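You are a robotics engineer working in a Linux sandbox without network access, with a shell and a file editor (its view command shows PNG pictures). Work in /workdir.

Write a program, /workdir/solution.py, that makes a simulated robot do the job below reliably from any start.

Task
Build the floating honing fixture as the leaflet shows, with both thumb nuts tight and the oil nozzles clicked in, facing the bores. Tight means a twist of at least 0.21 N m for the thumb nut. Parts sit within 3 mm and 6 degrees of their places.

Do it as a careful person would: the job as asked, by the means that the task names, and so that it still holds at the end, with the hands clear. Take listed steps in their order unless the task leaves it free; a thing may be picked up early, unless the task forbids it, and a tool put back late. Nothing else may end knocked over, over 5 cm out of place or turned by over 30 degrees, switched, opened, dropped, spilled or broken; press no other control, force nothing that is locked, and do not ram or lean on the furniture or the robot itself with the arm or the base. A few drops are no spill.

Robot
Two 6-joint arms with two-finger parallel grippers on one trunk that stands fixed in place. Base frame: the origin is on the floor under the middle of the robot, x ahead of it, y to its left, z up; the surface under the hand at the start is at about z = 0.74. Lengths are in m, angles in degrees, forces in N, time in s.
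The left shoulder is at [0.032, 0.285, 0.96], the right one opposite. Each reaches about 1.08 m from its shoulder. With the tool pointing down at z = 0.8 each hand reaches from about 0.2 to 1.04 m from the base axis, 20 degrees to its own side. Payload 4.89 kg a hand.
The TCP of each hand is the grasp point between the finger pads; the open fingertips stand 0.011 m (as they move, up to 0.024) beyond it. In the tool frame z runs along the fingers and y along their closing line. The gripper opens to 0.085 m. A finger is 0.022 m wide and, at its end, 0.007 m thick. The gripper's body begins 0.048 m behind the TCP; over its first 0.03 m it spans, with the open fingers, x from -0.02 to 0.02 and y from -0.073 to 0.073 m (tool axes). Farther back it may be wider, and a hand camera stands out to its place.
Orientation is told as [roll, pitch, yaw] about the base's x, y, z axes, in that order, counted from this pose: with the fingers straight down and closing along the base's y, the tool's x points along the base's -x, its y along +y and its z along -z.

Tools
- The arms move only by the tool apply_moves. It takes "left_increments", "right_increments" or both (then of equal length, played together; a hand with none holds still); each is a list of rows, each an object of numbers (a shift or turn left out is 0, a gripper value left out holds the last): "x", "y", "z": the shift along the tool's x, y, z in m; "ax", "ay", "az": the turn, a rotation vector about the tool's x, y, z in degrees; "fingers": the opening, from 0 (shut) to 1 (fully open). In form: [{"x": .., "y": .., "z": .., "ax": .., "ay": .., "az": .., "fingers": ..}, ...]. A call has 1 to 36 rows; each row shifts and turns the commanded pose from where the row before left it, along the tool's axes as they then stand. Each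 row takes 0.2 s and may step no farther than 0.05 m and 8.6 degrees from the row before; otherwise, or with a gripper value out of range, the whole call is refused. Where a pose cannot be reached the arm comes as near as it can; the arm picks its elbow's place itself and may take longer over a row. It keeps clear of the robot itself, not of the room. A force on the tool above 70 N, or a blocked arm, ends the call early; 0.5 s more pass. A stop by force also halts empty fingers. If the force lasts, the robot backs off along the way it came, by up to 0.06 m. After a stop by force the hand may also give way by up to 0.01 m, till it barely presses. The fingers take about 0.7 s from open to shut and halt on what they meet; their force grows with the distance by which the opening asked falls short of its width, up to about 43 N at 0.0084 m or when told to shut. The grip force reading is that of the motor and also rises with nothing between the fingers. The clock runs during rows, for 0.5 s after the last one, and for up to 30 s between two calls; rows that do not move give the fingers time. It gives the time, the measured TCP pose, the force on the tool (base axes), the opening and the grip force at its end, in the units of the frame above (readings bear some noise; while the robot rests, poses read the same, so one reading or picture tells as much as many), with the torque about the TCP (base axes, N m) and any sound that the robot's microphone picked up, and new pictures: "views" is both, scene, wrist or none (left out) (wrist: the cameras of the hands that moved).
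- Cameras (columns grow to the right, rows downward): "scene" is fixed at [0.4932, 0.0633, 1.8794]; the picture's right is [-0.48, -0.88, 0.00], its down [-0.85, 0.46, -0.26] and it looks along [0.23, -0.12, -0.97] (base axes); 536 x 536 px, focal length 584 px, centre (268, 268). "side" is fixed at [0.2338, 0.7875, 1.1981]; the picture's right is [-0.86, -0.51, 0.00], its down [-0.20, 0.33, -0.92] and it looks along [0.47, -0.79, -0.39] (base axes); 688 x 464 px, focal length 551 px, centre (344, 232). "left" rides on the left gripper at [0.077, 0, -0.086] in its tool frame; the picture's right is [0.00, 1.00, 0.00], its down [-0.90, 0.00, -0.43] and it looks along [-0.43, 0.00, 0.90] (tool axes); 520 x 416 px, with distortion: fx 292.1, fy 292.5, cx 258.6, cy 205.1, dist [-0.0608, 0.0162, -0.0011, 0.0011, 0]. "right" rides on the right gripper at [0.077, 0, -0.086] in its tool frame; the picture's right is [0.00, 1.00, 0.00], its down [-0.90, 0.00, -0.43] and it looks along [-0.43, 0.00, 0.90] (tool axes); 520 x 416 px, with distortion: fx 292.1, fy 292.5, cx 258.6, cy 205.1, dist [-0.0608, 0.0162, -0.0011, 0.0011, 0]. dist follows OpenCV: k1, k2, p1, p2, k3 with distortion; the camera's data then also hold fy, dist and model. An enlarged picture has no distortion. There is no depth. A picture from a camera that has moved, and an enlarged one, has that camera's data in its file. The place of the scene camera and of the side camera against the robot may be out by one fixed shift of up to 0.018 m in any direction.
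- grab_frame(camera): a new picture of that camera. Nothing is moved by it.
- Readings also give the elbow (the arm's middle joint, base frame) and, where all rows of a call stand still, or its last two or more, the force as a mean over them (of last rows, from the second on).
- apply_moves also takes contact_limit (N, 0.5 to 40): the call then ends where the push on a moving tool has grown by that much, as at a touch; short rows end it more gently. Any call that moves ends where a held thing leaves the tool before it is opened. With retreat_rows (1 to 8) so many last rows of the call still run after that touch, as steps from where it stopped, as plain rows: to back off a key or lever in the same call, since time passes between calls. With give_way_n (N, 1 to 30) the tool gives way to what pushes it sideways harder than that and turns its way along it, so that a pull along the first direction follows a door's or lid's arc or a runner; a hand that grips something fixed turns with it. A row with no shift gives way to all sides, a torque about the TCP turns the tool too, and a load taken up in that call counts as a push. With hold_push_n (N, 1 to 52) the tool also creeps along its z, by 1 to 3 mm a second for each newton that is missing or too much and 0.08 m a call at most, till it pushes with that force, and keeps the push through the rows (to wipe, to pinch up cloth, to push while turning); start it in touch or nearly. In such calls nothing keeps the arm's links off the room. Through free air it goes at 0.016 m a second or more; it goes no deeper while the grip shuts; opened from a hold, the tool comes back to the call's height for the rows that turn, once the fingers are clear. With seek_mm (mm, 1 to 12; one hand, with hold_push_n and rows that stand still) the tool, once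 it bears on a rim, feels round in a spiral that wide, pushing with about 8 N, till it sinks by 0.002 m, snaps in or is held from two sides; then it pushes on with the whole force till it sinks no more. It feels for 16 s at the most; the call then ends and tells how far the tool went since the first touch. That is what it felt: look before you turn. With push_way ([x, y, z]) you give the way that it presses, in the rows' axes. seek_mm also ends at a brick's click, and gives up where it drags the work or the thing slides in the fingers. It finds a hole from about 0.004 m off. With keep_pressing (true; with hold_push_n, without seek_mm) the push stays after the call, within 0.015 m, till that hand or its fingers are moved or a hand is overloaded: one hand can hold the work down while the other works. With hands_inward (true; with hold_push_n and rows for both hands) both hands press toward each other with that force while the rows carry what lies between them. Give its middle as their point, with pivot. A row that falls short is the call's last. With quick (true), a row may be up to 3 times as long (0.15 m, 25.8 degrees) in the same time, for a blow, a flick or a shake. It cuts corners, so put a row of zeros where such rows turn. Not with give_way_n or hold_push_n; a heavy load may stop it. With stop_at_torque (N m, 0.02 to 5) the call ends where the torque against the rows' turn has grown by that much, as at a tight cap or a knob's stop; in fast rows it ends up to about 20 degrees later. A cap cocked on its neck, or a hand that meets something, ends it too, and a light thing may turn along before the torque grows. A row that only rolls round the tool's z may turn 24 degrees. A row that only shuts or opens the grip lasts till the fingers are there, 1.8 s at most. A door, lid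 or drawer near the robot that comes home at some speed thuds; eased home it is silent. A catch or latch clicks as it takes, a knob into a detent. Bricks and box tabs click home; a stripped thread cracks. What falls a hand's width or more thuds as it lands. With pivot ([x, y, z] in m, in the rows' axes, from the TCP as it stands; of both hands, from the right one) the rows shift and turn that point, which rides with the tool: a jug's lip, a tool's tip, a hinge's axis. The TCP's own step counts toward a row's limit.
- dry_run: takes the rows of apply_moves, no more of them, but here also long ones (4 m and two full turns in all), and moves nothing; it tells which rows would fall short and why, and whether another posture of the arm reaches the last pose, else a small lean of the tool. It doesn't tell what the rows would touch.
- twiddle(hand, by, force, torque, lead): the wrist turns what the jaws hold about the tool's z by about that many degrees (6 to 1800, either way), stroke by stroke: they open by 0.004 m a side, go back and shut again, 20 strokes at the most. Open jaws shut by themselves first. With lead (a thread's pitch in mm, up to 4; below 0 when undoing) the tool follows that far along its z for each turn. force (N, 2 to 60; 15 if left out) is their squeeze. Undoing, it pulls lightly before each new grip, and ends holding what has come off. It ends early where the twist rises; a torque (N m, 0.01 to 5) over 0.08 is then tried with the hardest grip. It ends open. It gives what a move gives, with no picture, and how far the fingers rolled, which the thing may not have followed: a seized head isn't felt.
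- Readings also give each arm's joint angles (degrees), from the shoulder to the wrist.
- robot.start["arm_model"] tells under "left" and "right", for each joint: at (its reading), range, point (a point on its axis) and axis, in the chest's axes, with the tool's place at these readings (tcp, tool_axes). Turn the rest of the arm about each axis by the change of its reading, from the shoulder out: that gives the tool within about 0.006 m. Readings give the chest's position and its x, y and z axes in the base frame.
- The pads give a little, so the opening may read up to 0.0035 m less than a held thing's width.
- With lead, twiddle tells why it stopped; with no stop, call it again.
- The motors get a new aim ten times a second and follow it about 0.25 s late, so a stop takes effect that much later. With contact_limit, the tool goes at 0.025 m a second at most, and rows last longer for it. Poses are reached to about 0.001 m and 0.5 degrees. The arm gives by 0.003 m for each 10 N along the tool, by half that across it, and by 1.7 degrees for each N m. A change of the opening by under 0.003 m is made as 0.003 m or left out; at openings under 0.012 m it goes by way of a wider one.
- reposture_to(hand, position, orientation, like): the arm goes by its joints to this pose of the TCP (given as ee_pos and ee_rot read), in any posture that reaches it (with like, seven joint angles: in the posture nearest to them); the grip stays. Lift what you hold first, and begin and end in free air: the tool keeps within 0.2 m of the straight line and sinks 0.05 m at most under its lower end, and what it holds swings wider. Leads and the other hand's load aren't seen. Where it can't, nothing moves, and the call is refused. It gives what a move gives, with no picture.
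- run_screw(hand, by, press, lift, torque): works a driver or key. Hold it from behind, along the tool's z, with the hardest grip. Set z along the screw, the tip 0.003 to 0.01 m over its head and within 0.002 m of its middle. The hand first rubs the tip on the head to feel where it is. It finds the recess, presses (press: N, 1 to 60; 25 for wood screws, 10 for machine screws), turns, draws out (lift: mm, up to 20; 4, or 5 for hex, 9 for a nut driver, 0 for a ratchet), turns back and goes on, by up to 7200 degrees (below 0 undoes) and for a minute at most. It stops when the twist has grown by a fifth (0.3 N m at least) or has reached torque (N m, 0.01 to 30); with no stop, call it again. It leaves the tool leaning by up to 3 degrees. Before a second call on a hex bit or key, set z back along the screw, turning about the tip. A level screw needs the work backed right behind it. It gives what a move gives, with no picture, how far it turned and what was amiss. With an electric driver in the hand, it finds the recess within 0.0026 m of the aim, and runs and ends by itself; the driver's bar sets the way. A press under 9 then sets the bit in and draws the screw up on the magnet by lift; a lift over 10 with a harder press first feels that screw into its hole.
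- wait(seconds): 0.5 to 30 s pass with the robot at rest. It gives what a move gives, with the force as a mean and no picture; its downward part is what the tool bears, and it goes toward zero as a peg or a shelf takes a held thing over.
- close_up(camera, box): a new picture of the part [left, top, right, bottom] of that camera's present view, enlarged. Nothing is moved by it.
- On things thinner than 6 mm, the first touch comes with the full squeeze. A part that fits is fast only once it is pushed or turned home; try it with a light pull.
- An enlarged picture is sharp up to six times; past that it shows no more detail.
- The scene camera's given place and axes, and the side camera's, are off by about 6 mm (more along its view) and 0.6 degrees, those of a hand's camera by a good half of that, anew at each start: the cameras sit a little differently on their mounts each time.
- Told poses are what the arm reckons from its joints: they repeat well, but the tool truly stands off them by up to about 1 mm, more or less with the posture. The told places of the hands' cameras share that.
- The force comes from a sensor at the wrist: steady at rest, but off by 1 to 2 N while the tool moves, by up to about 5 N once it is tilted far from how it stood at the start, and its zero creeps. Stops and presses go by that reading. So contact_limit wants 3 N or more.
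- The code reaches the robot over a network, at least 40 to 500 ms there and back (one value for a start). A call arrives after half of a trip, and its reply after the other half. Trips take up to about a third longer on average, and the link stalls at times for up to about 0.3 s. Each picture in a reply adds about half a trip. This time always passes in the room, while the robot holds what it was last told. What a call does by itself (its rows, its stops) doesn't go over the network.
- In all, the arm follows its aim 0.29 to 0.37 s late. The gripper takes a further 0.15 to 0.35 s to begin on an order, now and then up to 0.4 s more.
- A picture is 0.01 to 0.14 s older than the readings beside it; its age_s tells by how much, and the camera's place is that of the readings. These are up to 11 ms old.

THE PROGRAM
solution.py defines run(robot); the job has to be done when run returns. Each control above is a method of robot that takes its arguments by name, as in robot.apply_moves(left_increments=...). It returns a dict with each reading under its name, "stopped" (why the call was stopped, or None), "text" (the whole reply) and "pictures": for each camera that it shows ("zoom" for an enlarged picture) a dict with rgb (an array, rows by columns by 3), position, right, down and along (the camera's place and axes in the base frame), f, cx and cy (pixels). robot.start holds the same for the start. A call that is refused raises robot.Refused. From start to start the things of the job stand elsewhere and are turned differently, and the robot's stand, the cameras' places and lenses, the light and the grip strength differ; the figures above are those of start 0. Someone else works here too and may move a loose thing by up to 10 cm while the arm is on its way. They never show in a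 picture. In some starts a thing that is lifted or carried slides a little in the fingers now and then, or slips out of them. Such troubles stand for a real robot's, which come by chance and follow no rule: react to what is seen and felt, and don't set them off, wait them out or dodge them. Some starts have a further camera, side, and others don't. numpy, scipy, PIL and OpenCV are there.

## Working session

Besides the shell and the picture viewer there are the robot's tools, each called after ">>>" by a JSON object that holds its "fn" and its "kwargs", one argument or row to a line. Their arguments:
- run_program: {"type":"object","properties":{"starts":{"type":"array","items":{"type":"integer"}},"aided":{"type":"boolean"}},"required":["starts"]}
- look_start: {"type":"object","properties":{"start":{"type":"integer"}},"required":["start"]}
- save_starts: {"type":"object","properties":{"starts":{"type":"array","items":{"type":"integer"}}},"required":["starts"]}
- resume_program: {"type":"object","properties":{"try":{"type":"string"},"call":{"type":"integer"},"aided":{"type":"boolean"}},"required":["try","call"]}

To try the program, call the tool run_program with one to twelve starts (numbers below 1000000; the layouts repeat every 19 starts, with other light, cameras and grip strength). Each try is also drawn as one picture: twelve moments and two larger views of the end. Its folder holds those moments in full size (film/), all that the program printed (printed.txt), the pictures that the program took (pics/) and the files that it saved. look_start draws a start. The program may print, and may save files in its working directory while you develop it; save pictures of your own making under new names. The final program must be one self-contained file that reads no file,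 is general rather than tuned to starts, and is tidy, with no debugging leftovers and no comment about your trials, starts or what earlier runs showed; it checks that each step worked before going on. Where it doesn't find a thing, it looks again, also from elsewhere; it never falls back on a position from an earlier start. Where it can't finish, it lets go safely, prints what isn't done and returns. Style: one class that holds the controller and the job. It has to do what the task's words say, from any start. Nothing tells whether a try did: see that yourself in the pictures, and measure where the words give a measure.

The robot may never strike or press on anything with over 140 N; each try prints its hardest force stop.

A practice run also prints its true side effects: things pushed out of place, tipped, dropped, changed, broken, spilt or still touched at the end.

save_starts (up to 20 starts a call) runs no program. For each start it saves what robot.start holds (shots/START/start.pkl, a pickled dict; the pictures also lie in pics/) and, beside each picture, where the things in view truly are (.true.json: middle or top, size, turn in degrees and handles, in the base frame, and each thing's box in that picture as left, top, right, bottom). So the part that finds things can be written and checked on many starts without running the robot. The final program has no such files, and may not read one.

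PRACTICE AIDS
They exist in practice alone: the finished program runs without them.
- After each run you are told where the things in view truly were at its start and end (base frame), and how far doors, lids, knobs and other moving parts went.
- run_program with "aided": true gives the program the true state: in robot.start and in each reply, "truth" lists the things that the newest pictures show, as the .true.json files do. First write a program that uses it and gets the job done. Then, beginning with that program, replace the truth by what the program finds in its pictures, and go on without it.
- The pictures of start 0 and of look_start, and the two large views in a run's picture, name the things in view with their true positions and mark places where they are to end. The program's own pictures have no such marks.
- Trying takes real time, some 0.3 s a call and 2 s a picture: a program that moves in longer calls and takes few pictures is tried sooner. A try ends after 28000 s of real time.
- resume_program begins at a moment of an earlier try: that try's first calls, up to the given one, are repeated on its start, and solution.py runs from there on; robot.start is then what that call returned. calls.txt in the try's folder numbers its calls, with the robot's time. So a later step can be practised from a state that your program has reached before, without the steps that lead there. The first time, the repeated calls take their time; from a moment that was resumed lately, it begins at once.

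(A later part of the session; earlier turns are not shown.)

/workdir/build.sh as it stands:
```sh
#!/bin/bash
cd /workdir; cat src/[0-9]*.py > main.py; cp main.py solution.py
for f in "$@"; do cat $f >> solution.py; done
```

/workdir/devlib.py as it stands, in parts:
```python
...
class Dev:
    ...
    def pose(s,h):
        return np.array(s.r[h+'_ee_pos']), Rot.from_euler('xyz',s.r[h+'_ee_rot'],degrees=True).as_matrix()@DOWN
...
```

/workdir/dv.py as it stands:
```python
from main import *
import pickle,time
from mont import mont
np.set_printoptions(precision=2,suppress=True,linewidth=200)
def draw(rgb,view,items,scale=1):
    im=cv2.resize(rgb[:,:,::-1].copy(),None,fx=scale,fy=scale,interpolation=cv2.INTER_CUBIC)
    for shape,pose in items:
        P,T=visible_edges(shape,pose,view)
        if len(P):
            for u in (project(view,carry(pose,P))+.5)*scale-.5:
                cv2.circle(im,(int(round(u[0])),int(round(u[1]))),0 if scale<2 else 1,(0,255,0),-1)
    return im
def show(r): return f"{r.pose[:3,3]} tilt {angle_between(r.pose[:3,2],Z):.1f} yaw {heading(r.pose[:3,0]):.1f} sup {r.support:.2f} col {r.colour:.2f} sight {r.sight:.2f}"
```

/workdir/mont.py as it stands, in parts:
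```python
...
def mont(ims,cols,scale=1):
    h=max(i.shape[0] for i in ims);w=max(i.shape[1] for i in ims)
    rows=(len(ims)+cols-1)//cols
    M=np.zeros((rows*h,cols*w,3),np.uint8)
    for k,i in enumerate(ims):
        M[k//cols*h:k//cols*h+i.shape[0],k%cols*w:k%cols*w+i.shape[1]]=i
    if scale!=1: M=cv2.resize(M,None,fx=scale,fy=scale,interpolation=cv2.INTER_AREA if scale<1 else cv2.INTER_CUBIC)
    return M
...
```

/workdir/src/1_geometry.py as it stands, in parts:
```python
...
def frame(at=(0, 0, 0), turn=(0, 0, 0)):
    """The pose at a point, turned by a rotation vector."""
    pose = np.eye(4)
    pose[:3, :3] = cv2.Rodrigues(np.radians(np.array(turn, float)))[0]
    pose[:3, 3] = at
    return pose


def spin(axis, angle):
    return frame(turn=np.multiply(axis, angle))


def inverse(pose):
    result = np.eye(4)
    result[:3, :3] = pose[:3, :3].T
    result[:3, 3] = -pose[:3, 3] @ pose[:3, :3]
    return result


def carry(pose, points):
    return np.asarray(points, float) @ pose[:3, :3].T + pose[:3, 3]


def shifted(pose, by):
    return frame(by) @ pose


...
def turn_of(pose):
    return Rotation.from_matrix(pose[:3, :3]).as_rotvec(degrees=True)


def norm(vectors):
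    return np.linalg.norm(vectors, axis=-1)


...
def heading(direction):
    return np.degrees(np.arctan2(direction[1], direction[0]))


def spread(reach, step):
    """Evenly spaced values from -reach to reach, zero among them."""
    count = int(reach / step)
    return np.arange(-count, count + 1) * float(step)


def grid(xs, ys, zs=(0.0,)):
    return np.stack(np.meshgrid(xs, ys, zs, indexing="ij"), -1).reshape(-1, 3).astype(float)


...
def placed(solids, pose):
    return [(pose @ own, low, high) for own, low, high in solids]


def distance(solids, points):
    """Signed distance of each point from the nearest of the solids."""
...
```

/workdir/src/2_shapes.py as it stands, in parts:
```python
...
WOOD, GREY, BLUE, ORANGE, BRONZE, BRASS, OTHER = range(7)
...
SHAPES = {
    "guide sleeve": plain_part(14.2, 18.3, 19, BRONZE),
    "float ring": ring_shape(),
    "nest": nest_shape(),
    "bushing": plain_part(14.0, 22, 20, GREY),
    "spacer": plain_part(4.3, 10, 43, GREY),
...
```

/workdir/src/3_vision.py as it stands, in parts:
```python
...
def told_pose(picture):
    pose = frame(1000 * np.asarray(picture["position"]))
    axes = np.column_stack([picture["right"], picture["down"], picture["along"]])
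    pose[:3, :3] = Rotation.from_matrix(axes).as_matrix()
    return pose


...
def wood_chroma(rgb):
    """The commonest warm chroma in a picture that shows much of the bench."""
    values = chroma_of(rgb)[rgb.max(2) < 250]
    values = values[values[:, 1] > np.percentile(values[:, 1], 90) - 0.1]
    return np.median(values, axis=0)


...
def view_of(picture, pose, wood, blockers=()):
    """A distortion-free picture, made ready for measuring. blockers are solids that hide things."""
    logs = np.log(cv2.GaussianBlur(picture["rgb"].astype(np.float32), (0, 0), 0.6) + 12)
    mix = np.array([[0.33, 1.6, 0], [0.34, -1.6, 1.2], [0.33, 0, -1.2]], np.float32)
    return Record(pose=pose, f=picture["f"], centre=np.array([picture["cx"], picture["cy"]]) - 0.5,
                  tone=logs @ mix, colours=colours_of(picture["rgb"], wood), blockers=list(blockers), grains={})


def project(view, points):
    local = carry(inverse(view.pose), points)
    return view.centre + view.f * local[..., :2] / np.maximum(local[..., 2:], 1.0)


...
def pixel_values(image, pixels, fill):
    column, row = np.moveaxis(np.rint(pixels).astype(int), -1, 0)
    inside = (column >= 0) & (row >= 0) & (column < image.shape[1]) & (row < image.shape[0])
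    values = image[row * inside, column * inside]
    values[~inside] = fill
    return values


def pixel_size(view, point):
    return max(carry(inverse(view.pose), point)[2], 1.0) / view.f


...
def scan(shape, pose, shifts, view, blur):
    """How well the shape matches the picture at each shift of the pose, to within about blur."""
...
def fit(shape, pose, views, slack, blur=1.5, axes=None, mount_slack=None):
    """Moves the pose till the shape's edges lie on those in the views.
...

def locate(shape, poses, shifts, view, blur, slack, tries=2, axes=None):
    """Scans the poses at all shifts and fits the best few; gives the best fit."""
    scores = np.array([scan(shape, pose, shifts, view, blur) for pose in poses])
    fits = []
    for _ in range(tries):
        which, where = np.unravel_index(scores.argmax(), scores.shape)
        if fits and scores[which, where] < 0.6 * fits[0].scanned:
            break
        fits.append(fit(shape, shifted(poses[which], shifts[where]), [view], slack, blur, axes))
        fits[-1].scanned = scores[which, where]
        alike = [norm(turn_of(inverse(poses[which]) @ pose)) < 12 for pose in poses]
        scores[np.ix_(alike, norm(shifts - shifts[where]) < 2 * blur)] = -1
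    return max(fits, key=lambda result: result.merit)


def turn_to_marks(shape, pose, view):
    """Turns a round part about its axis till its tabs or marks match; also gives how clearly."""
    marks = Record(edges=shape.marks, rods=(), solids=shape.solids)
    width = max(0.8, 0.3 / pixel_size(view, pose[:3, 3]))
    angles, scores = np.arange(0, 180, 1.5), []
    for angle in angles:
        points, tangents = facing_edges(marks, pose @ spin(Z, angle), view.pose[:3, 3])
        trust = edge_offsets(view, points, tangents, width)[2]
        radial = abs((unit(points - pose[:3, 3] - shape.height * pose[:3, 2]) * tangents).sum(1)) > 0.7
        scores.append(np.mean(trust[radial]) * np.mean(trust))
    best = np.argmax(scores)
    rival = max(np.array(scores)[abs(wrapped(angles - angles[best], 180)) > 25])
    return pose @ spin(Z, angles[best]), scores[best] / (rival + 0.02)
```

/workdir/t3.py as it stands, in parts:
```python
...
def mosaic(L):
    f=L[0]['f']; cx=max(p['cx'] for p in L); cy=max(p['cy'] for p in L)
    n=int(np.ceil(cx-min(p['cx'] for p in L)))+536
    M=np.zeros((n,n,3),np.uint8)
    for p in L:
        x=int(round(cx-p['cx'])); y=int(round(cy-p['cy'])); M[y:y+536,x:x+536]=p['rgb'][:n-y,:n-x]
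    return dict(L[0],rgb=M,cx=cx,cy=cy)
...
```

View /workdir/start0/pics/000_scene.png

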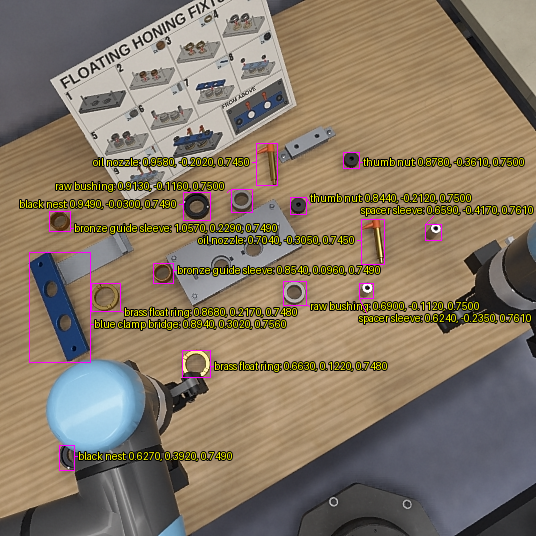

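```bash
cd /workdir && cat devlib.py geo.py mont.py showlog.py; ls v runs; cat shots/0/pics/*scene*.true.json | head -c 2500
```

```text
import numpy as np, cv2, pickle
from scipy.spatial.transform import Rotation as Rot
DOWN=np.diag([-1.,1,-1])
def rot(v): return Rot.from_rotvec(v).as_matrix()
def down(yaw,tilt=0,heading=0):
    h=np.radians(heading)
    return rot(np.radians(tilt)*np.array([np.sin(h),-np.cos(h),0]))@rot([0,0,np.radians(yaw)])@DOWN
class Dev:
    def __init__(s,robot):
        s.robot=robot; s.r=dict(robot.start); s.log=[]
    def upd(s,r):
        s.r.update(r); return r
    def pose(s,h):
        return np.array(s.r[h+'_ee_pos']), Rot.from_euler('xyz',s.r[h+'_ee_rot'],degrees=True).as_matrix()@DOWN
    def rows(s,h,p,R,step=0.04,ang=8,fingers=None):
        p0,R0=s.pose(h)
        if R is None: R=R0
        w=Rot.from_matrix(R0.T@R).as_rotvec()
        n=int(max(1,np.ceil(np.linalg.norm(p-p0)/step),np.ceil(np.degrees(np.linalg.norm(w))/ang)))
        rows=[]
        for k in range(n):
            Rk=R0@rot(w*k/n); d=Rk.T@(np.array(p)-p0)/n; a=np.degrees(w/n)
            row=dict(x=d[0],y=d[1],z=d[2],ax=a[0],ay=a[1],az=a[2])
            if fingers is not None: row['fingers']=fingers
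            rows.append({k:float(v) for k,v in row.items()})
        return rows
    def go(s,h,p,R=None,step=0.04,fingers=None,**kw):
        p=np.array(p,float)
        rows=s.rows(h,p,R,step,fingers=fingers)
        for i in range(0,len(rows),36):
            r=s.upd(s.robot.apply_moves(**{h+'_increments':rows[i:i+36]},**kw))
        q,Q=s.pose(h)
        print('go',h,np.round(p,4),'err',np.round((q-p)*1e3,1),np.round(np.degrees(Rot.from_matrix(Q@(R if R is not None else Q).T).as_rotvec()),2),'t',r['t'],'F',r[h+'_force'],'op',r[h+'_opening'],r['stopped'])
        return r
    def grip(s,h,w):
        r=s.upd(s.robot.apply_moves(**{h+'_increments':[{'fingers':w/0.0853}]})); print('grip',w,r[h+'_opening'],r[h+'_gripper_force'],r['t']); return r
    def snap(s,cam,box=None,tag=''):
        r=s.robot.close_up(camera=cam,box=[int(b) for b in box]) if box is not None else s.robot.grab_frame(camera=cam)
        p=list(r['pictures'].values())[0]
        s.log.append(dict(p,cam=cam,tag=tag,box=box,state={k:v for k,v in s.r.items() if k not in('pictures','text')}))
        return p
    def look(s,h,X,size,tag=''):
        p,R=s.pose(h)
        c=p+R@[0.077,0,-0.086]; a=np.radians(25.6)
        A=np.array([[0,1,0],[-np.cos(a),0,-np.sin(a)],[-np.sin(a),0,np.cos(a)]])@R.T
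        v=A@(np.array(X)-c); u=258.6+292.1*v[0]/v[2]; w=205.1+292.5*v[1]/v[2]; r=292*size/v[2]/2
        return s.snap(h,[max(0,u-r*1.25),max(0,w-r),min(520,u+r*1.25),min(416,w+r)],tag)
    def look_fixed(s,cam,X,size,tag=''):
        P=s.robot.start['pictures'][cam]; d=np.array(X)-P['position']; z=d@P['along']
        u=P['cx']+P['f']*(d@P['right'])/z; w=P['cy']+P['f']*(d@P['down'])/z; r=P['f']*size/z/2
        H,W=P['rgb'].shape[:2]
        return s.snap(cam,[max(0,u-r*W/H),max(0,w-r),min(W,u+r*W/H),min(H,w+r)],tag)
    def save(s):
        pickle.dump(s.log,open('log.pkl','wb'))
import numpy as np, cv2, pickle
from types import SimpleNamespace as NS
from scipy.spatial.transform import Rotation as Rot
def cam(p):
    T=np.eye(4); T[:3,0]=p['right'];T[:3,1]=p['down'];T[:3,2]=p['along'];T[:3,3]=p['position']
    T[:3,:3]=Rot.from_matrix(T[:3,:3]).as_matrix(); return T
def tw(v):
    T=np.eye(4);T[:3,3]=v[:3];T[:3,:3]=Rot.from_rotvec(v[3:]).as_matrix();return T
def proj(p,T,X):
    c=(X-T[:3,3])@T[:3,:3]; return np.stack([p['cx']+p['f']*c[...,0]/c[...,2],p['cy']+p['f']*c[...,1]/c[...,2]],-1)
def rect(p,T,B,xr,yr,res,z=0,off=0.5):
    xs=np.arange(xr[1],xr[0],-res); ys=np.arange(yr[1],yr[0],-res)
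    X=np.stack(np.broadcast_arrays(xs[:,None],ys[None],z),-1)@B[:3,:3].T+B[:3,3]
    u=(proj(p,T,X)-off).astype(np.float32)
    return cv2.remap(p['rgb'],u[...,0],u[...,1],cv2.INTER_LINEAR)
import sys,cv2,numpy as np
def mont(ims,cols,scale=1):
    h=max(i.shape[0] for i in ims);w=max(i.shape[1] for i in ims)
    rows=(len(ims)+cols-1)//cols
    M=np.zeros((rows*h,cols*w,3),np.uint8)
    for k,i in enumerate(ims):
        M[k//cols*h:k//cols*h+i.shape[0],k%cols*w:k%cols*w+i.shape[1]]=i
    if scale!=1: M=cv2.resize(M,None,fx=scale,fy=scale,interpolation=cv2.INTER_AREA if scale<1 else cv2.INTER_CUBIC)
    return M
if __name__=='__main__':
    out=sys.argv[1];cols=int(sys.argv[2]);sc=float(sys.argv[3])
    ims=[]
    for f in sys.argv[4:]:
        i=cv2.imread(f); cv2.putText(i,'/'.join(f.split('/')[-3:])[-34:],(4,14),0,0.45,(0,0,255),1); ims.append(i)
    cv2.imwrite(out,mont(ims,cols,sc))
import sys,pickle,cv2
from mont import mont
L=pickle.load(open(sys.argv[1]+'/log.pkl','rb'))
idx=eval(sys.argv[2]); ims=[]
for i in idx:
    im=L[i]['rgb'][:,:,::-1].copy(); cv2.putText(im,f"{i} {L[i]['tag']}",(4,14),0,0.5,(0,0,255),1); ims.append(im)
cv2.imwrite(sys.argv[4] if len(sys.argv)>4 else 'v/a.png',mont(ims,int(sys.argv[3])))
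print(len(L))
runs:
002_start10
003_start4
004_start10
005_start10
006_start19
006_start20
006_start21
006_start22
006_start23
006_start24
006_start25
006_start26
006_start27
006_start28
006_start29
006_start30

v:
a.png
b.png
c.png
{"time_s": 0.0, "things": [{"name": "bronze guide sleeve", "centre": [0.854, 0.096, 0.749], "size": [0.037, 0.037, 0.019], "yaw": -132.0, "tilt": 0, "foot_top_z": [0.74, 0.759], "box": [153, 263, 173, 283]}, {"name": "brass float ring", "centre": [0.663, 0.122, 0.748], "size": [0.054, 0.054, 0.016], "yaw": -61.0, "tilt": 0, "foot_top_z": [0.74, 0.756], "box": [182, 350, 210, 377]}, {"name": "black nest", "centre": [0.627, 0.392, 0.749], "size": [0.054, 0.054, 0.018], "yaw": -46.0, "tilt": 0, "foot_top_z": [0.74, 0.758], "box": [59, 445, 74, 470]}, {"name": "raw bushing", "centre": [0.69, -0.112, 0.75], "size": [0.044, 0.044, 0.02], "yaw": 105.0, "tilt": 0, "foot_top_z": [0.74, 0.76], "box": [283, 281, 306, 305]}, {"name": "spacer sleeve", "centre": [0.624, -0.235, 0.761], "size": [0.02, 0.02, 0.043], "yaw": 49.0, "tilt": 0, "foot_top_z": [0.74, 0.783], "box": [359, 283, 373, 298]}, {"name": "bronze guide sleeve", "centre": [1.057, 0.229, 0.749], "size": [0.037, 0.037, 0.019], "yaw": 77.0, "tilt": 0, "foot_top_z": [0.74, 0.759], "box": [49, 211, 70, 231]}, {"name": "brass float ring", "centre": [0.868, 0.217, 0.748], "size": [0.054, 0.054, 0.016], "yaw": -90.0, "tilt": 0, "foot_top_z": [0.74, 0.756], "box": [91, 283, 120, 311]}, {"name": "black nest", "centre": [0.949, -0.03, 0.749], "size": [0.054, 0.054, 0.018], "yaw": -132.0, "tilt": 0, "foot_top_z": [0.74, 0.758], "box": [183, 192, 210, 220]}, {"name": "raw bushing", "centre": [0.913, -0.116, 0.75], "size": [0.044, 0.044, 0.02], "yaw": -87.0, "tilt": 0, "foot_top_z": [0.74, 0.76], "box": [231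, 189, 252, 212]}, {"name": "spacer sleeve", "centre": [0.659, -0.417, 0.761], "size": [0.02, 0.02, 0.043], "yaw": -121.0, "tilt": 0, "foot_top_z": [0.74, 0.783], "box": [425, 224, 441, 240]}, {"name": "blue clamp bridge", "centre": [0.894, 0.302, 0.756], "size": [0.216, 0.048, 0.012], "yaw": 176.0, "tilt": 19, "foot_top_z": [0.74, 0.772], "box": [29, 252, 90, 362]}, {"name": "thumb nut", "centre": [0.844, -0.212, 0.75], "size": [0.032, 0.032, 0.02], "yaw": -140.0, "tilt": 0, "foot_top_z": [0.74, 0.76], "box": [290, 197, 306, 214]}, {"name": "oil nozzle", "centre": [0.704, -0.305, 0.745], "size": [0.016, 0.039, 0.092], "yaw": 70.0, "tilt": 89, "foot_top_z": [0.733, 0.757], "box": [361, 219, 384, 264]}, {"name": "thumb nut", "centre": [0.878, -0.361, 0.75], "size": [0.032, 0.032, 0.02], "yaw": 1.0, "tilt": 0, "foot_top_z": [0.74, 0.76], "box": [343, 152, 359, 168]}, {"name": "oil nozzle", "centre": [0.958, -0.202, 0.
```

```bash
cd /workdir && cat > t6.py <<'EOF'
from dv import *
from t3 import mosaic,truth
pal=np.array([[120,170,210],[128,128,128],[255,60,0],[0,0,255],[0,70,150],[0,255,255],[255,0,255]],np.uint8)
I=[]
for s in range(19,31):
    m=mosaic(pickle.load(open(f'runs/006_start{s}/log.pkl','rb')))
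    w=wood_chroma(m['rgb']); v=view_of(m,told_pose(m),w)
    G=grid(np.arange(1350,350,-2.),np.arange(700,-700,-2.),(745,))
    I.append(pal[pixel_values(v.colours,project(v,G),OTHER)].reshape(500,700,3))
    print(s,w,m['f'],m['position'],m['rgb'].shape)
cv2.imwrite('v/a.png',mont(I,3,0.8))
st=pickle.load(open('shots/3/start.pkl','rb'))
print(st['arm_model']['left']); print({k:v for k,v in st.items() if 'chest' in k})
EOF
python3 t6.py
```

```text
19 [0.15 0.28] 1591.2 [ 0.49 -0.08  1.88] (1596, 1596, 3)
20 [0.17 0.2 ] 1544.1 [ 0.49 -0.26  1.83] (1596, 1596, 3)
21 [0.1 0.2] 1322.3 [ 0.93 -0.01  1.83] (1596, 1596, 3)
22 [0.19 0.28] 1655.9 [0.48 0.04 1.79] (1596, 1596, 3)
23 [0.22 0.3 ] 1458.3 [ 0.59 -0.    1.86] (1596, 1596, 3)
24 [0.17 0.22] 2029.2 [0.4  0.11 2.17] (1596, 1596, 3)
25 [0.22 0.33] 1506.7 [0.51 0.3  1.84] (1596, 1596, 3)
26 [0.18 0.29] 1599.2 [0.58 0.09 1.91] (1596, 1596, 3)
27 [0.16 0.31] 1422.3 [0.48 0.27 1.85] (1596, 1596, 3)
28 [0.15 0.2 ] 1423.5 [0.56 0.1  1.88] (1596, 1596, 3)
29 [0.2  0.31] 1730.2 [ 0.6  -0.27  1.8 ] (1596, 1596, 3)
30 [0.13 0.28] 1575.4 [ 0.43 -0.17  1.86] (1596, 1596, 3)
{'at': [0.1, 6.14, 0.0, 99.21, 105.37, 90.0, 0.14], 'range': [[-170.0, 170.0], [-95.0, 112.0], [0.0, 0.0], [2.0, 164.0], [-66.0, 273.0], [-170.0, 170.0], [-175.0, 175.0]], 'point': [[0.06, 0.42, 0.0], [0.0598, 0.282, 0.0], [0.0598, 0.282, 0.0], [0.1054, 0.4129, 0.4226], [0.4834, 0.4122, 0.3189], [0.4832, 0.2852, 0.3189], [0.5833, 0.2851, 0.2189]], 'axis': [[0.0, 0.0, -1.0], [0.0018, 1.0, 0.0], [0.0, 0.0, 0.0], [0.0018, 1.0, 0.0], [-0.0018, -1.0, 0.0], [1.0, -0.0018, 0.0006], [-0.0006, 0.0, 1.0]], 'slides': [False, False, False, False, False, False, False], 'tcp': [0.5834, 0.2851, 0.0769], 'tool_axes': [[-1.0, -0.0006, -0.0006], [-0.0006, 1.0, 0.0], [0.0006, 0.0,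 -1.0]]}
{'chest position': [-0.0001, -0.0, 0.9599], 'chest axes': [[1.0, 0.0004, 0.0], [-0.0004, 1.0, 0.0], [0.0, 0.0, 1.0]]}
```

View /workdir/v/a.png

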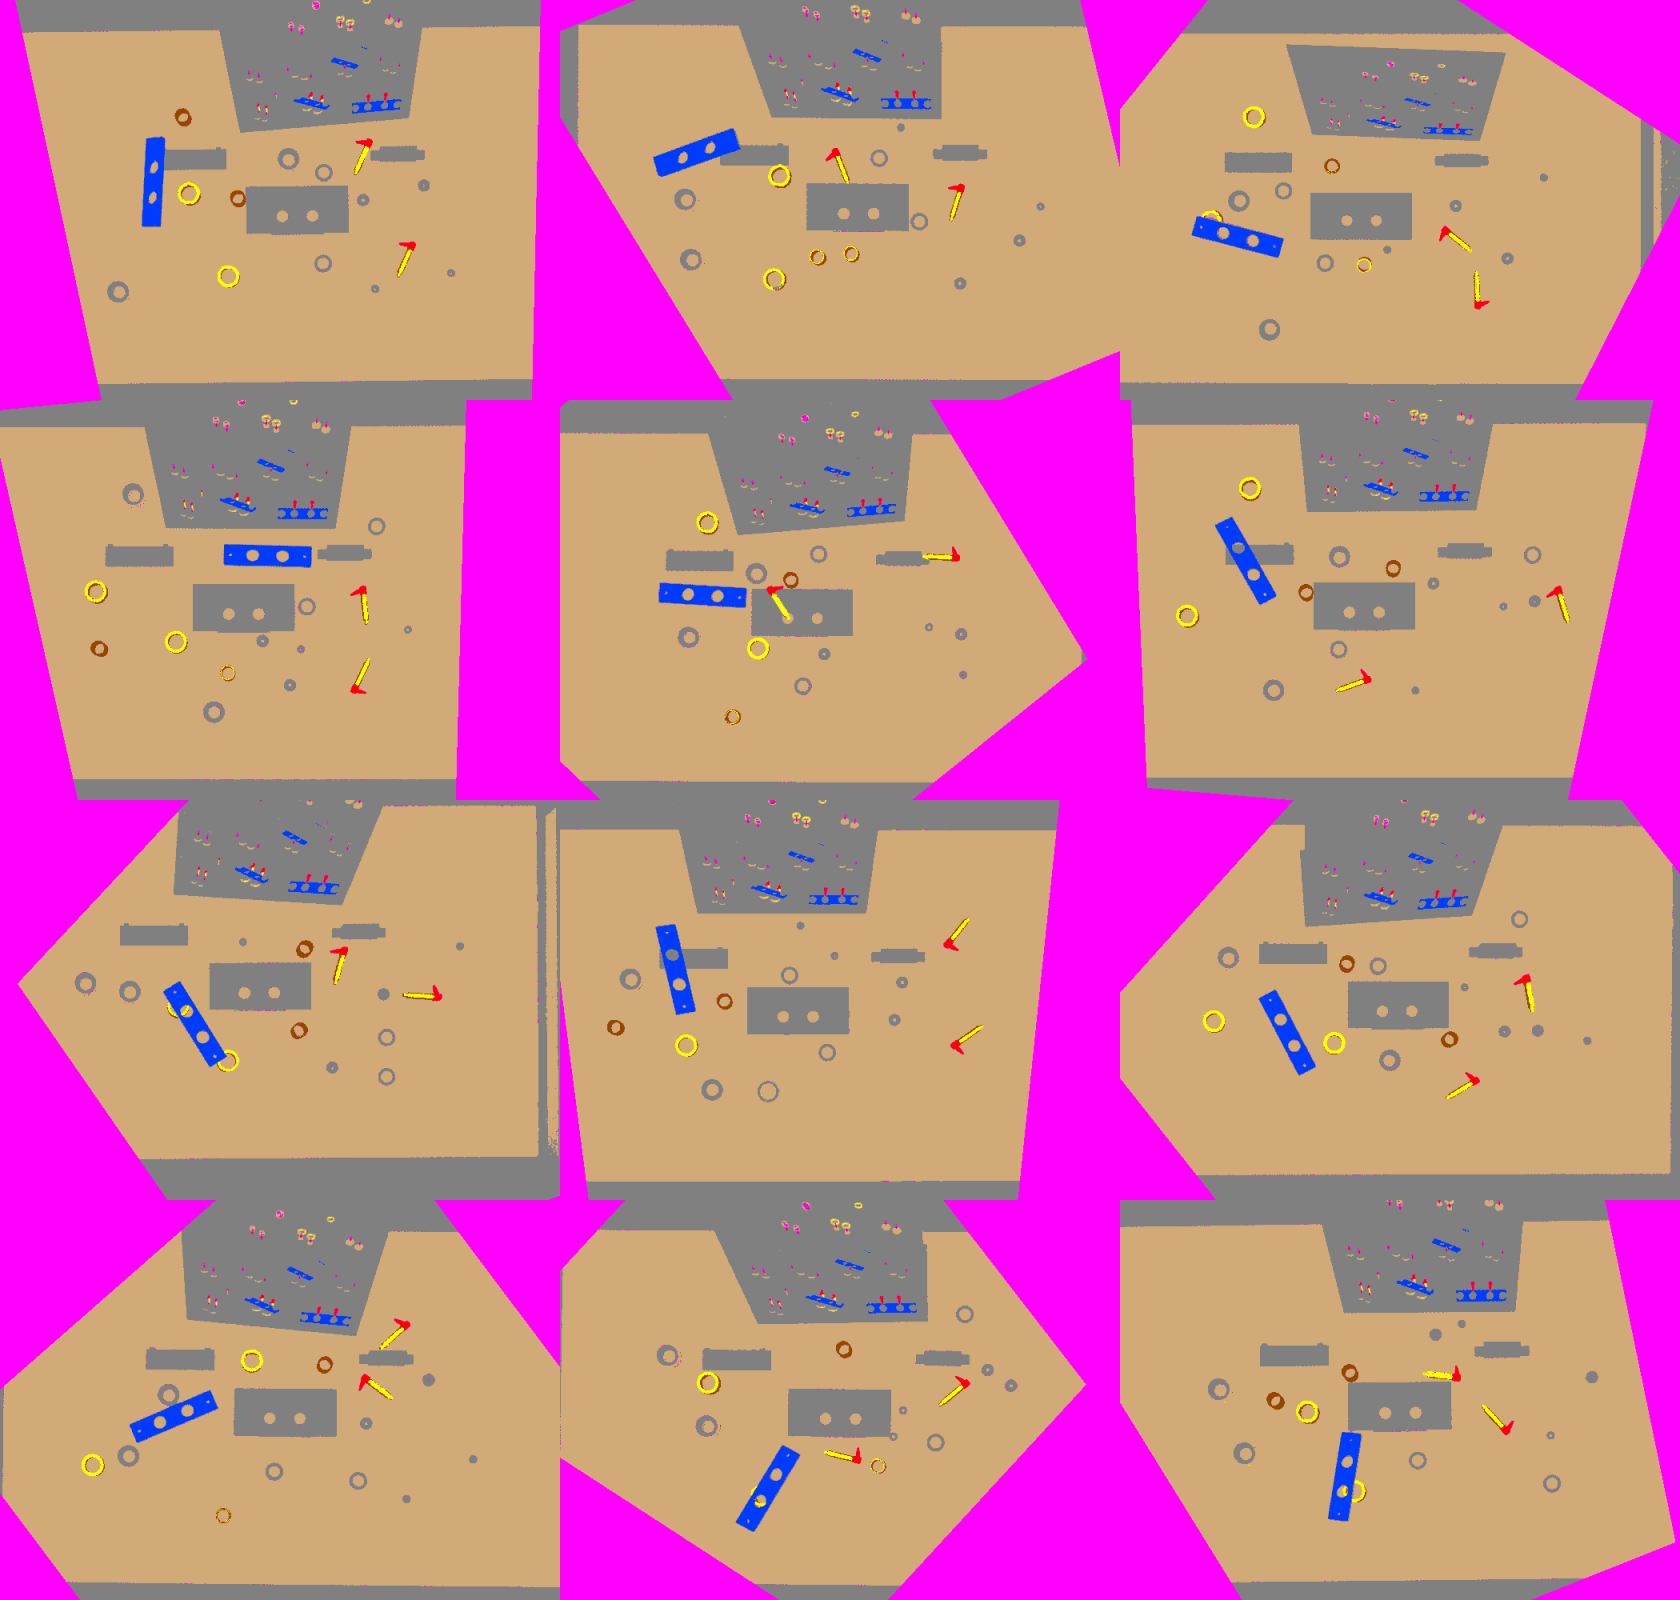

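```bash
cd /workdir && python3 - <<'EOF'
import re
s=open('src/3_vision.py').read()
a=s.index('def locate('); b=s.index('def turn_to_marks')
new='''def search(shape, poses, shifts, view, blur, slack, tries=2, axes=None):
    """Scans the poses at all shifts and fits the most promising ones; gives the fits, best first."""
    if not len(shifts):
        return []
    scores = np.zeros((len(poses), len(shifts)))
    cell = max(60, 0.2 * norm(view.pose[:3, 3] - shifts.mean(0) - poses[0][:3, 3]))
    cells = np.unique((shifts - shifts.min(0)) // cell, axis=0, return_inverse=True)[1]
    for index in range(cells.max() + 1):
        scores[:, cells == index] = [scan(shape, pose, shifts[cells == index], view, blur) for pose in poses]
    fits, least = [], 0.35 * scores.max()
    while len(fits) < tries and scores.max() > least:
        which, where = np.unravel_index(scores.argmax(), scores.shape)
        fits.append(fit(shape, shifted(poses[which], shifts[where]), [view], slack, blur, axes))
        alike = [norm(turn_of(inverse(poses[which]) @ pose)) < 20 for pose in poses]
        scores[np.ix_(alike, norm(shifts - shifts[where]) < 4 * blur)] = 0
    return sorted(fits, key=lambda result: -result.merit)


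def spots_of(view, colours, area, radius, least, most=1.1):
    """The points of the area around which the colours have a share between least and most."""
    size = 1 + 2 * int(radius / pixel_size(view, area.mean(0)))
    shares = cv2.blur(np.isin(view.colours, colours).astype(np.float32), (size, size))
    shares = pixel_values(shares, project(view, area), 0)
    return area[(shares > least) & (shares < most)]


'''
s=s[:a]+new+s[b:]
s+='''

def laid(shape, pose, anchor):
    """The pose moved so that the anchor is over the origin and the shape rests on z = 0."""
    return shifted(pose, -carry(pose, anchor) * (1, 1, 0) - carry(pose, shape.cloud)[:, 2].min() * Z)


def resting_poses(kind, tumbled=False):
    """The ways in which a part lies on a flat top, or may lie there after a fall."""
    shape = SHAPES[kind]
    if kind == "nozzle":
        sides = [spin(X, 90) @ spin(Z, -10), spin(X, -90) @ spin(Z, 10)]
        return [laid(shape, spin(Z, yaw) @ side, 83 * Z) for side in sides for yaw in range(0, 360, 6)]
    if kind == "bridge":
        return [spin(Z, yaw) for yaw in range(0, 180, 4)]
    poses = [np.eye(4)]
    if tumbled:
        poses += [spin(X, 180)] * (kind in ONE_WAY_UP)
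        poses += [spin(Z, yaw) @ spin(X, 90) for yaw in range(0, 360 if kind in ONE_WAY_UP else 180, 12)]
    return [laid(shape, pose, shape.middle) for pose in poses]


def find_parts(kind, view, area, tumbled=False):
    """Fits of all that looks like a part of this kind on the area, a set of points 2 mm apart."""
    shape = SHAPES[kind]
    if kind == "bridge":
        spots = spots_of(view, [BLUE], area + 12 * Z, 45, 0.3) - 12 * Z
        spots = spots[((spots[:, :2] - area[0, :2]) % 4 == 0).all(1)]
        return search(shape, resting_poses(kind), spots, view, 5.0, [8, 8, 12, 12, 15, 5], 3)
    if kind == "nozzle":
        spots = spots_of(view, [ORANGE], area + 8 * Z, 5, 0.7) - 8 * Z
        return search(shape, resting_poses(kind), spots, view, 3.0, [5, 5, 5, 6, 6, 12], 6)
    colours = [GREY] if shape.colour == GREY else [BRONZE, BRASS]
    lift = shape.height / 2 * Z
    spots = spots_of(view, colours, area + lift, shape.radius, 0.15) - lift
    return search(shape, resting_poses(kind, tumbled), spots, view, 2.0, [3, 3, 2, 4, 4, 4], 6)


def find_furniture(kind, view, area, radius, yaws):
    """The fit of the plate, the bridge's rest or the nozzles' holder on an area."""
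    spots = spots_of(view, [GREY], area, radius, 0.6)
    fits = search(SHAPES[kind], [spin(Z, yaw) for yaw in yaws], spots, view, 5.0, [8, 8, 15, 0.5, 0.5, 4], 3)
    return fits[0] if fits else None
'''
open('src/3_vision.py','w').write(s)
s=open('src/2_shapes.py').read()
s+='''ONE_WAY_UP = ("float ring", "nest", "thumb nut")
'''
open('src/2_shapes.py','w').write(s)
EOF
./build.sh; cat > t7.py <<'EOF'
from dv import *
from t3 import mosaic,truth
import sys
for s in range(19,31):
    m=mosaic(pickle.load(open(f'runs/006_start{s}/log.pkl','rb')))
    w=wood_chroma(m['rgb']); v=view_of(m,told_pose(m),w)
    t=time.time()
    r=find_furniture('plate',v,grid(range(500,1050,5),range(-400,400,5),(758,)),50,spread(40,4)); print(s,'plate',show(r),'%.1f'%(time.time()-t))
    P=r.pose
    for k,rad in(('rest',20),('holder',12)):
        t=time.time()
        A=grid(range(500,1200,4),range(-600,600,4),(P[2,3]-18,))
        A=A[distance(placed(SHAPES['plate'].solids,P),A)>15]
        r=find_furniture(k,v,A,rad,[heading(P[:3,0])]); print('  ',k,show(r),carry(inverse(P),r.pose[:3,3]),'%.1f'%(time.time()-t))
    t=time.time()
    A=grid(range(850,1300,6),range(-400,400,6),(P[2,3]-18,))
    r=search(SHAPES['leaflet'],[spin(Z,a) for a in spread(12,3)],A,v,7.0,[10,10,2,.5,3,4],2)[0]; print('   leaflet',show(r),carry(inverse(P),r.pose[:3,3]),'%.1f'%(time.time()-t))
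EOF
python3 t7.py
```

```text
19 plate [807.74 -43.15 766.96] tilt 0.1 yaw 0.7 sup 0.93 col 0.95 sight 1.00 0.4
   rest [949.47 218.64 747.53] tilt 0.1 yaw 0.6 sup 0.90 col 0.90 sight 0.96 [144.95 260.04 -19.1 ] 0.2
   holder [ 958.8  -290.9   753.49] tilt 0.3 yaw 0.8 sup 0.74 col 0.91 sight 0.94 [ 148.04 -249.58  -13.2 ] 0.2
   leaflet [1030.08 -110.01  757.55] tilt 1.7 yaw 5.0 sup 0.93 col 0.98 sight 1.00 [221.52 -69.57  -8.96] 1.3
20 plate [813.52 -48.09 767.63] tilt 0.1 yaw -0.1 sup 0.91 col 0.97 sight 1.00 0.4
   rest [958.65 210.88 750.72] tilt 0.2 yaw -0.1 sup 0.80 col 0.82 sight 0.96 [144.53 259.3  -17.13] 0.1
   holder [ 963.23 -299.11  748.28] tilt 0.0 yaw -0.2 sup 0.75 col 0.98 sight 0.94 [ 150.31 -250.69  -19.08] 0.1
   leaflet [1055.08  -41.96  755.46] tilt 1.1 yaw -0.1 sup 0.95 col 0.98 sight 0.98 [241.55   6.68 -12.12] 1.2
21 plate [799.35  96.92 756.15] tilt 0.3 yaw -0.1 sup 0.96 col 0.98 sight 1.00 0.5
   rest [944.77 358.05 732.14] tilt 0.4 yaw -0.1 sup 0.94 col 0.99 sight 1.00 [145.04 261.45 -22.75] 0.2
   holder [ 948.95 -152.97  743.01] tilt 0.2 yaw -0.2 sup 0.73 col 0.98 sight 0.94 [ 150.14 -249.59  -12.94] 0.2
   leaflet [1005.67   11.17  746.67] tilt 1.3 yaw -2.2 sup 0.92 col 0.96 sight 1.00 [206.53 -85.34  -8.66] 1.1
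22 plate [813.04  91.06 765.31] tilt 0.2 yaw 0.1 sup 0.92 col 0.96 sight 1.00 0.4
   rest [958.18 351.37 745.03] tilt 0.2 yaw 0.2 sup 0.96 col 0.99 sight 0.96 [145.38 260.23 -19.6 ] 0.2
   holder [ 961.8  -158.9   751.33] tilt 0.2 yaw 0.2 sup 0.74 col 0.98 sight 0.94 [ 148.48 -250.05  -15.07] 0.2
   leaflet [1027.23   72.21  751.59] tilt 1.2 yaw 1.6 sup 0.79 col 0.98 sight 0.69 [214.15 -19.01 -14.12] 1.2
23 plate [805.58  94.72 753.43] tilt 0.1 yaw -0.2 sup 0.91 col 0.88 sight 1.00 0.4
   rest [952.33 354.97 730.9 ] tilt 0.3 yaw -0.1 sup 0.95 col 0.99 sight 0.96 [145.71 260.87 -22.13] 0.1
   holder [ 952.5  -155.83  741.52] tilt 0.1 yaw -0.0 sup 0.71 col 0.91 sight 0.94 [ 148.01 -249.93  -11.61] 0.2
   leaflet [1029.9    48.23  744.07] tilt 2.0 yaw 4.8 sup 0.94 col 0.98 sight 1.00 [224.54 -45.55  -8.83] 1.2
24 plate [817.4   90.42 765.34] tilt 0.2 yaw 0.1 sup 0.90 col 0.94 sight 1.00 0.4
   rest [962.09 350.49 747.13] tilt 0.2 yaw 0.2 sup 0.80 col 0.73 sight 0.96 [144.92 259.96 -17.98] 0.1
   holder [ 965.87 -159.12  753.82] tilt 0.2 yaw 0.2 sup 0.73 col 0.98 sight 0.94 [ 148.16 -249.66  -12.7 ] 0.1
   leaflet [1065.93   22.73  757.18] tilt 1.2 yaw 0.4 sup 0.90 col 0.98 sight 1.00 [248.42 -67.94  -9.18] 1.2
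25 plate [866.8   53.96 762.99] tilt 0.2 yaw 0.2 sup 0.91 col 0.96 sight 1.00 0.3
   rest [1010.69  315.78  744.84] tilt 0.1 yaw 0.2 sup 0.96 col 0.99 sight 0.97 [144.76 261.35 -18.06] 0.1
   holder [1013.81 -191.1   753.93] tilt 0.5 yaw 0.6 sup 0.75 col 0.98 sight 0.92 [ 146.26 -245.53   -8.46] 0.1
   leaflet [1095.1    58.25  752.9 ] tilt 2.6 yaw -3.7 sup 0.83 col 0.98 sight 0.84 [228.33   3.56  -9.53] 1.2
26 plate [808.14 105.28 762.02] tilt 0.2 yaw 0.1 sup 0.92 col 0.98 sight 1.00 0.4
   rest [952.37 365.69 746.04] tilt 0.3 yaw 0.0 sup 0.76 col 0.78 sight 0.96 [144.54 260.16 -17.15] 0.1
   holder [ 957.35 -144.04  746.41] tilt 0.4 yaw 0.0 sup 0.74 col 0.98 sight 0.94 [ 148.91 -249.56  -14.58] 0.1
   leaflet [1062.67  145.68  753.53] tilt 1.6 yaw 0.2 sup 0.93 col 0.98 sight 1.00 [254.58  40.06  -8.74] 1.1
27 plate [824.22   6.89 751.78] tilt 0.5 yaw 0.1 sup 0.89 col 0.96 sight 1.00 0.3
   rest [968.89 267.73 736.15] tilt 0.3 yaw -0.1 sup 0.95 col 0.99 sight 0.97 [144.82 260.61 -18.02] 0.1
   holder [ 971.67 -239.76  740.38] tilt 0.5 yaw 0.3 sup 0.74 col 0.98 sight 0.92 [ 147.16 -246.86  -10.67] 0.1
   leaflet [1049.12   27.6   740.08] tilt 2.1 yaw 3.9 sup 0.83 col 0.98 sight 0.98 [224.85  20.42 -13.03] 1.1
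28 plate [801.81  -9.91 770.4 ] tilt 0.5 yaw -0.6 sup 0.93 col 0.99 sight 1.00 0.5
   rest [949.4  249.16 749.21] tilt 0.1 yaw -0.4 sup 0.96 col 0.99 sight 0.96 [144.84 260.8  -18.78] 0.2
   holder [ 945.93 -258.51  763.72] tilt 0.4 yaw -0.3 sup 0.76 col 0.93 sight 0.93 [ 146.83 -246.97   -8.  ] 0.1
   leaflet [1024.     23.73  760.41] tilt 1.9 yaw -5.5 sup 0.95 col 0.98 sight 0.87 [221.84  36.11  -8.98] 1.2
29 plate [801.24  -3.97 769.6 ] tilt 0.2 yaw -0.4 sup 0.87 col 0.98 sight 1.00 0.3
   rest [949.5  256.53 745.69] tilt 0.3 yaw -0.3 sup 0.93 col 0.94 sight 0.96 [146.5  261.54 -23.41] 0.1
   holder [ 948.87 -256.11  751.79] tilt 0.1 yaw -0.4 sup 0.74 col 0.98 sight 0.94 [ 149.46 -251.09  -17.37] 0.1
   leaflet [1036.59   -9.56  759.59] tilt 2.1 yaw 0.8 sup 0.87 col 0.98 sight 1.00 [235.42  -3.93  -9.27] 1.2
30 plate [811.13  -3.51 778.04] tilt 0.1 yaw 0.7 sup 0.92 col 0.91 sight 1.00 0.4
   rest [952.91 258.04 759.43] tilt 0.2 yaw 0.8 sup 0.96 col 0.99 sight 0.96 [145.13 259.7  -18.67] 0.1
   holder [ 964.19 -252.48  760.89] tilt 0.0 yaw 0.7 sup 0.75 col 0.98 sight 0.94 [ 149.78 -250.92  -17.72] 0.1
   leaflet [1062.97  -74.84  767.64] tilt 1.3 yaw 0.7 sup 0.95 col 0.98 sight 1.00 [250.87 -74.59 -11.02] 1.2
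```

```bash
cd /workdir && cat > t8.py <<'EOF'
from dv import *
from t3 import mosaic,truth
I=[]
for s in (19,27,28):
    m=mosaic(pickle.load(open(f'runs/006_start{s}/log.pkl','rb')))
    w=wood_chroma(m['rgb']); v=view_of(m,told_pose(m),w)
    r=find_furniture('plate',v,grid(range(500,1050,5),range(-400,400,5),(758,)),50,spread(40,4)); P=r.pose
    for k,at,sz in (('holder',(150,-250,-18),130),('leaflet',(230,150,-9),130)):
        H=P@frame(at)
        u=project(v,H[:3,3]).astype(int)
        im=(draw(m['rgb'],v,[(SHAPES[k],H)]) if k=='holder' else m['rgb'][:,:,::-1])[u[1]-sz:u[1]+sz,u[0]-sz:u[0]+sz]
        I.append(cv2.resize(im,None,fx=2,fy=2,interpolation=cv2.INTER_CUBIC))
cv2.imwrite('v/a.png',mont(I[::2]+I[1::2],3))
EOF
python3 t8.py
```

```text
(no output)
```

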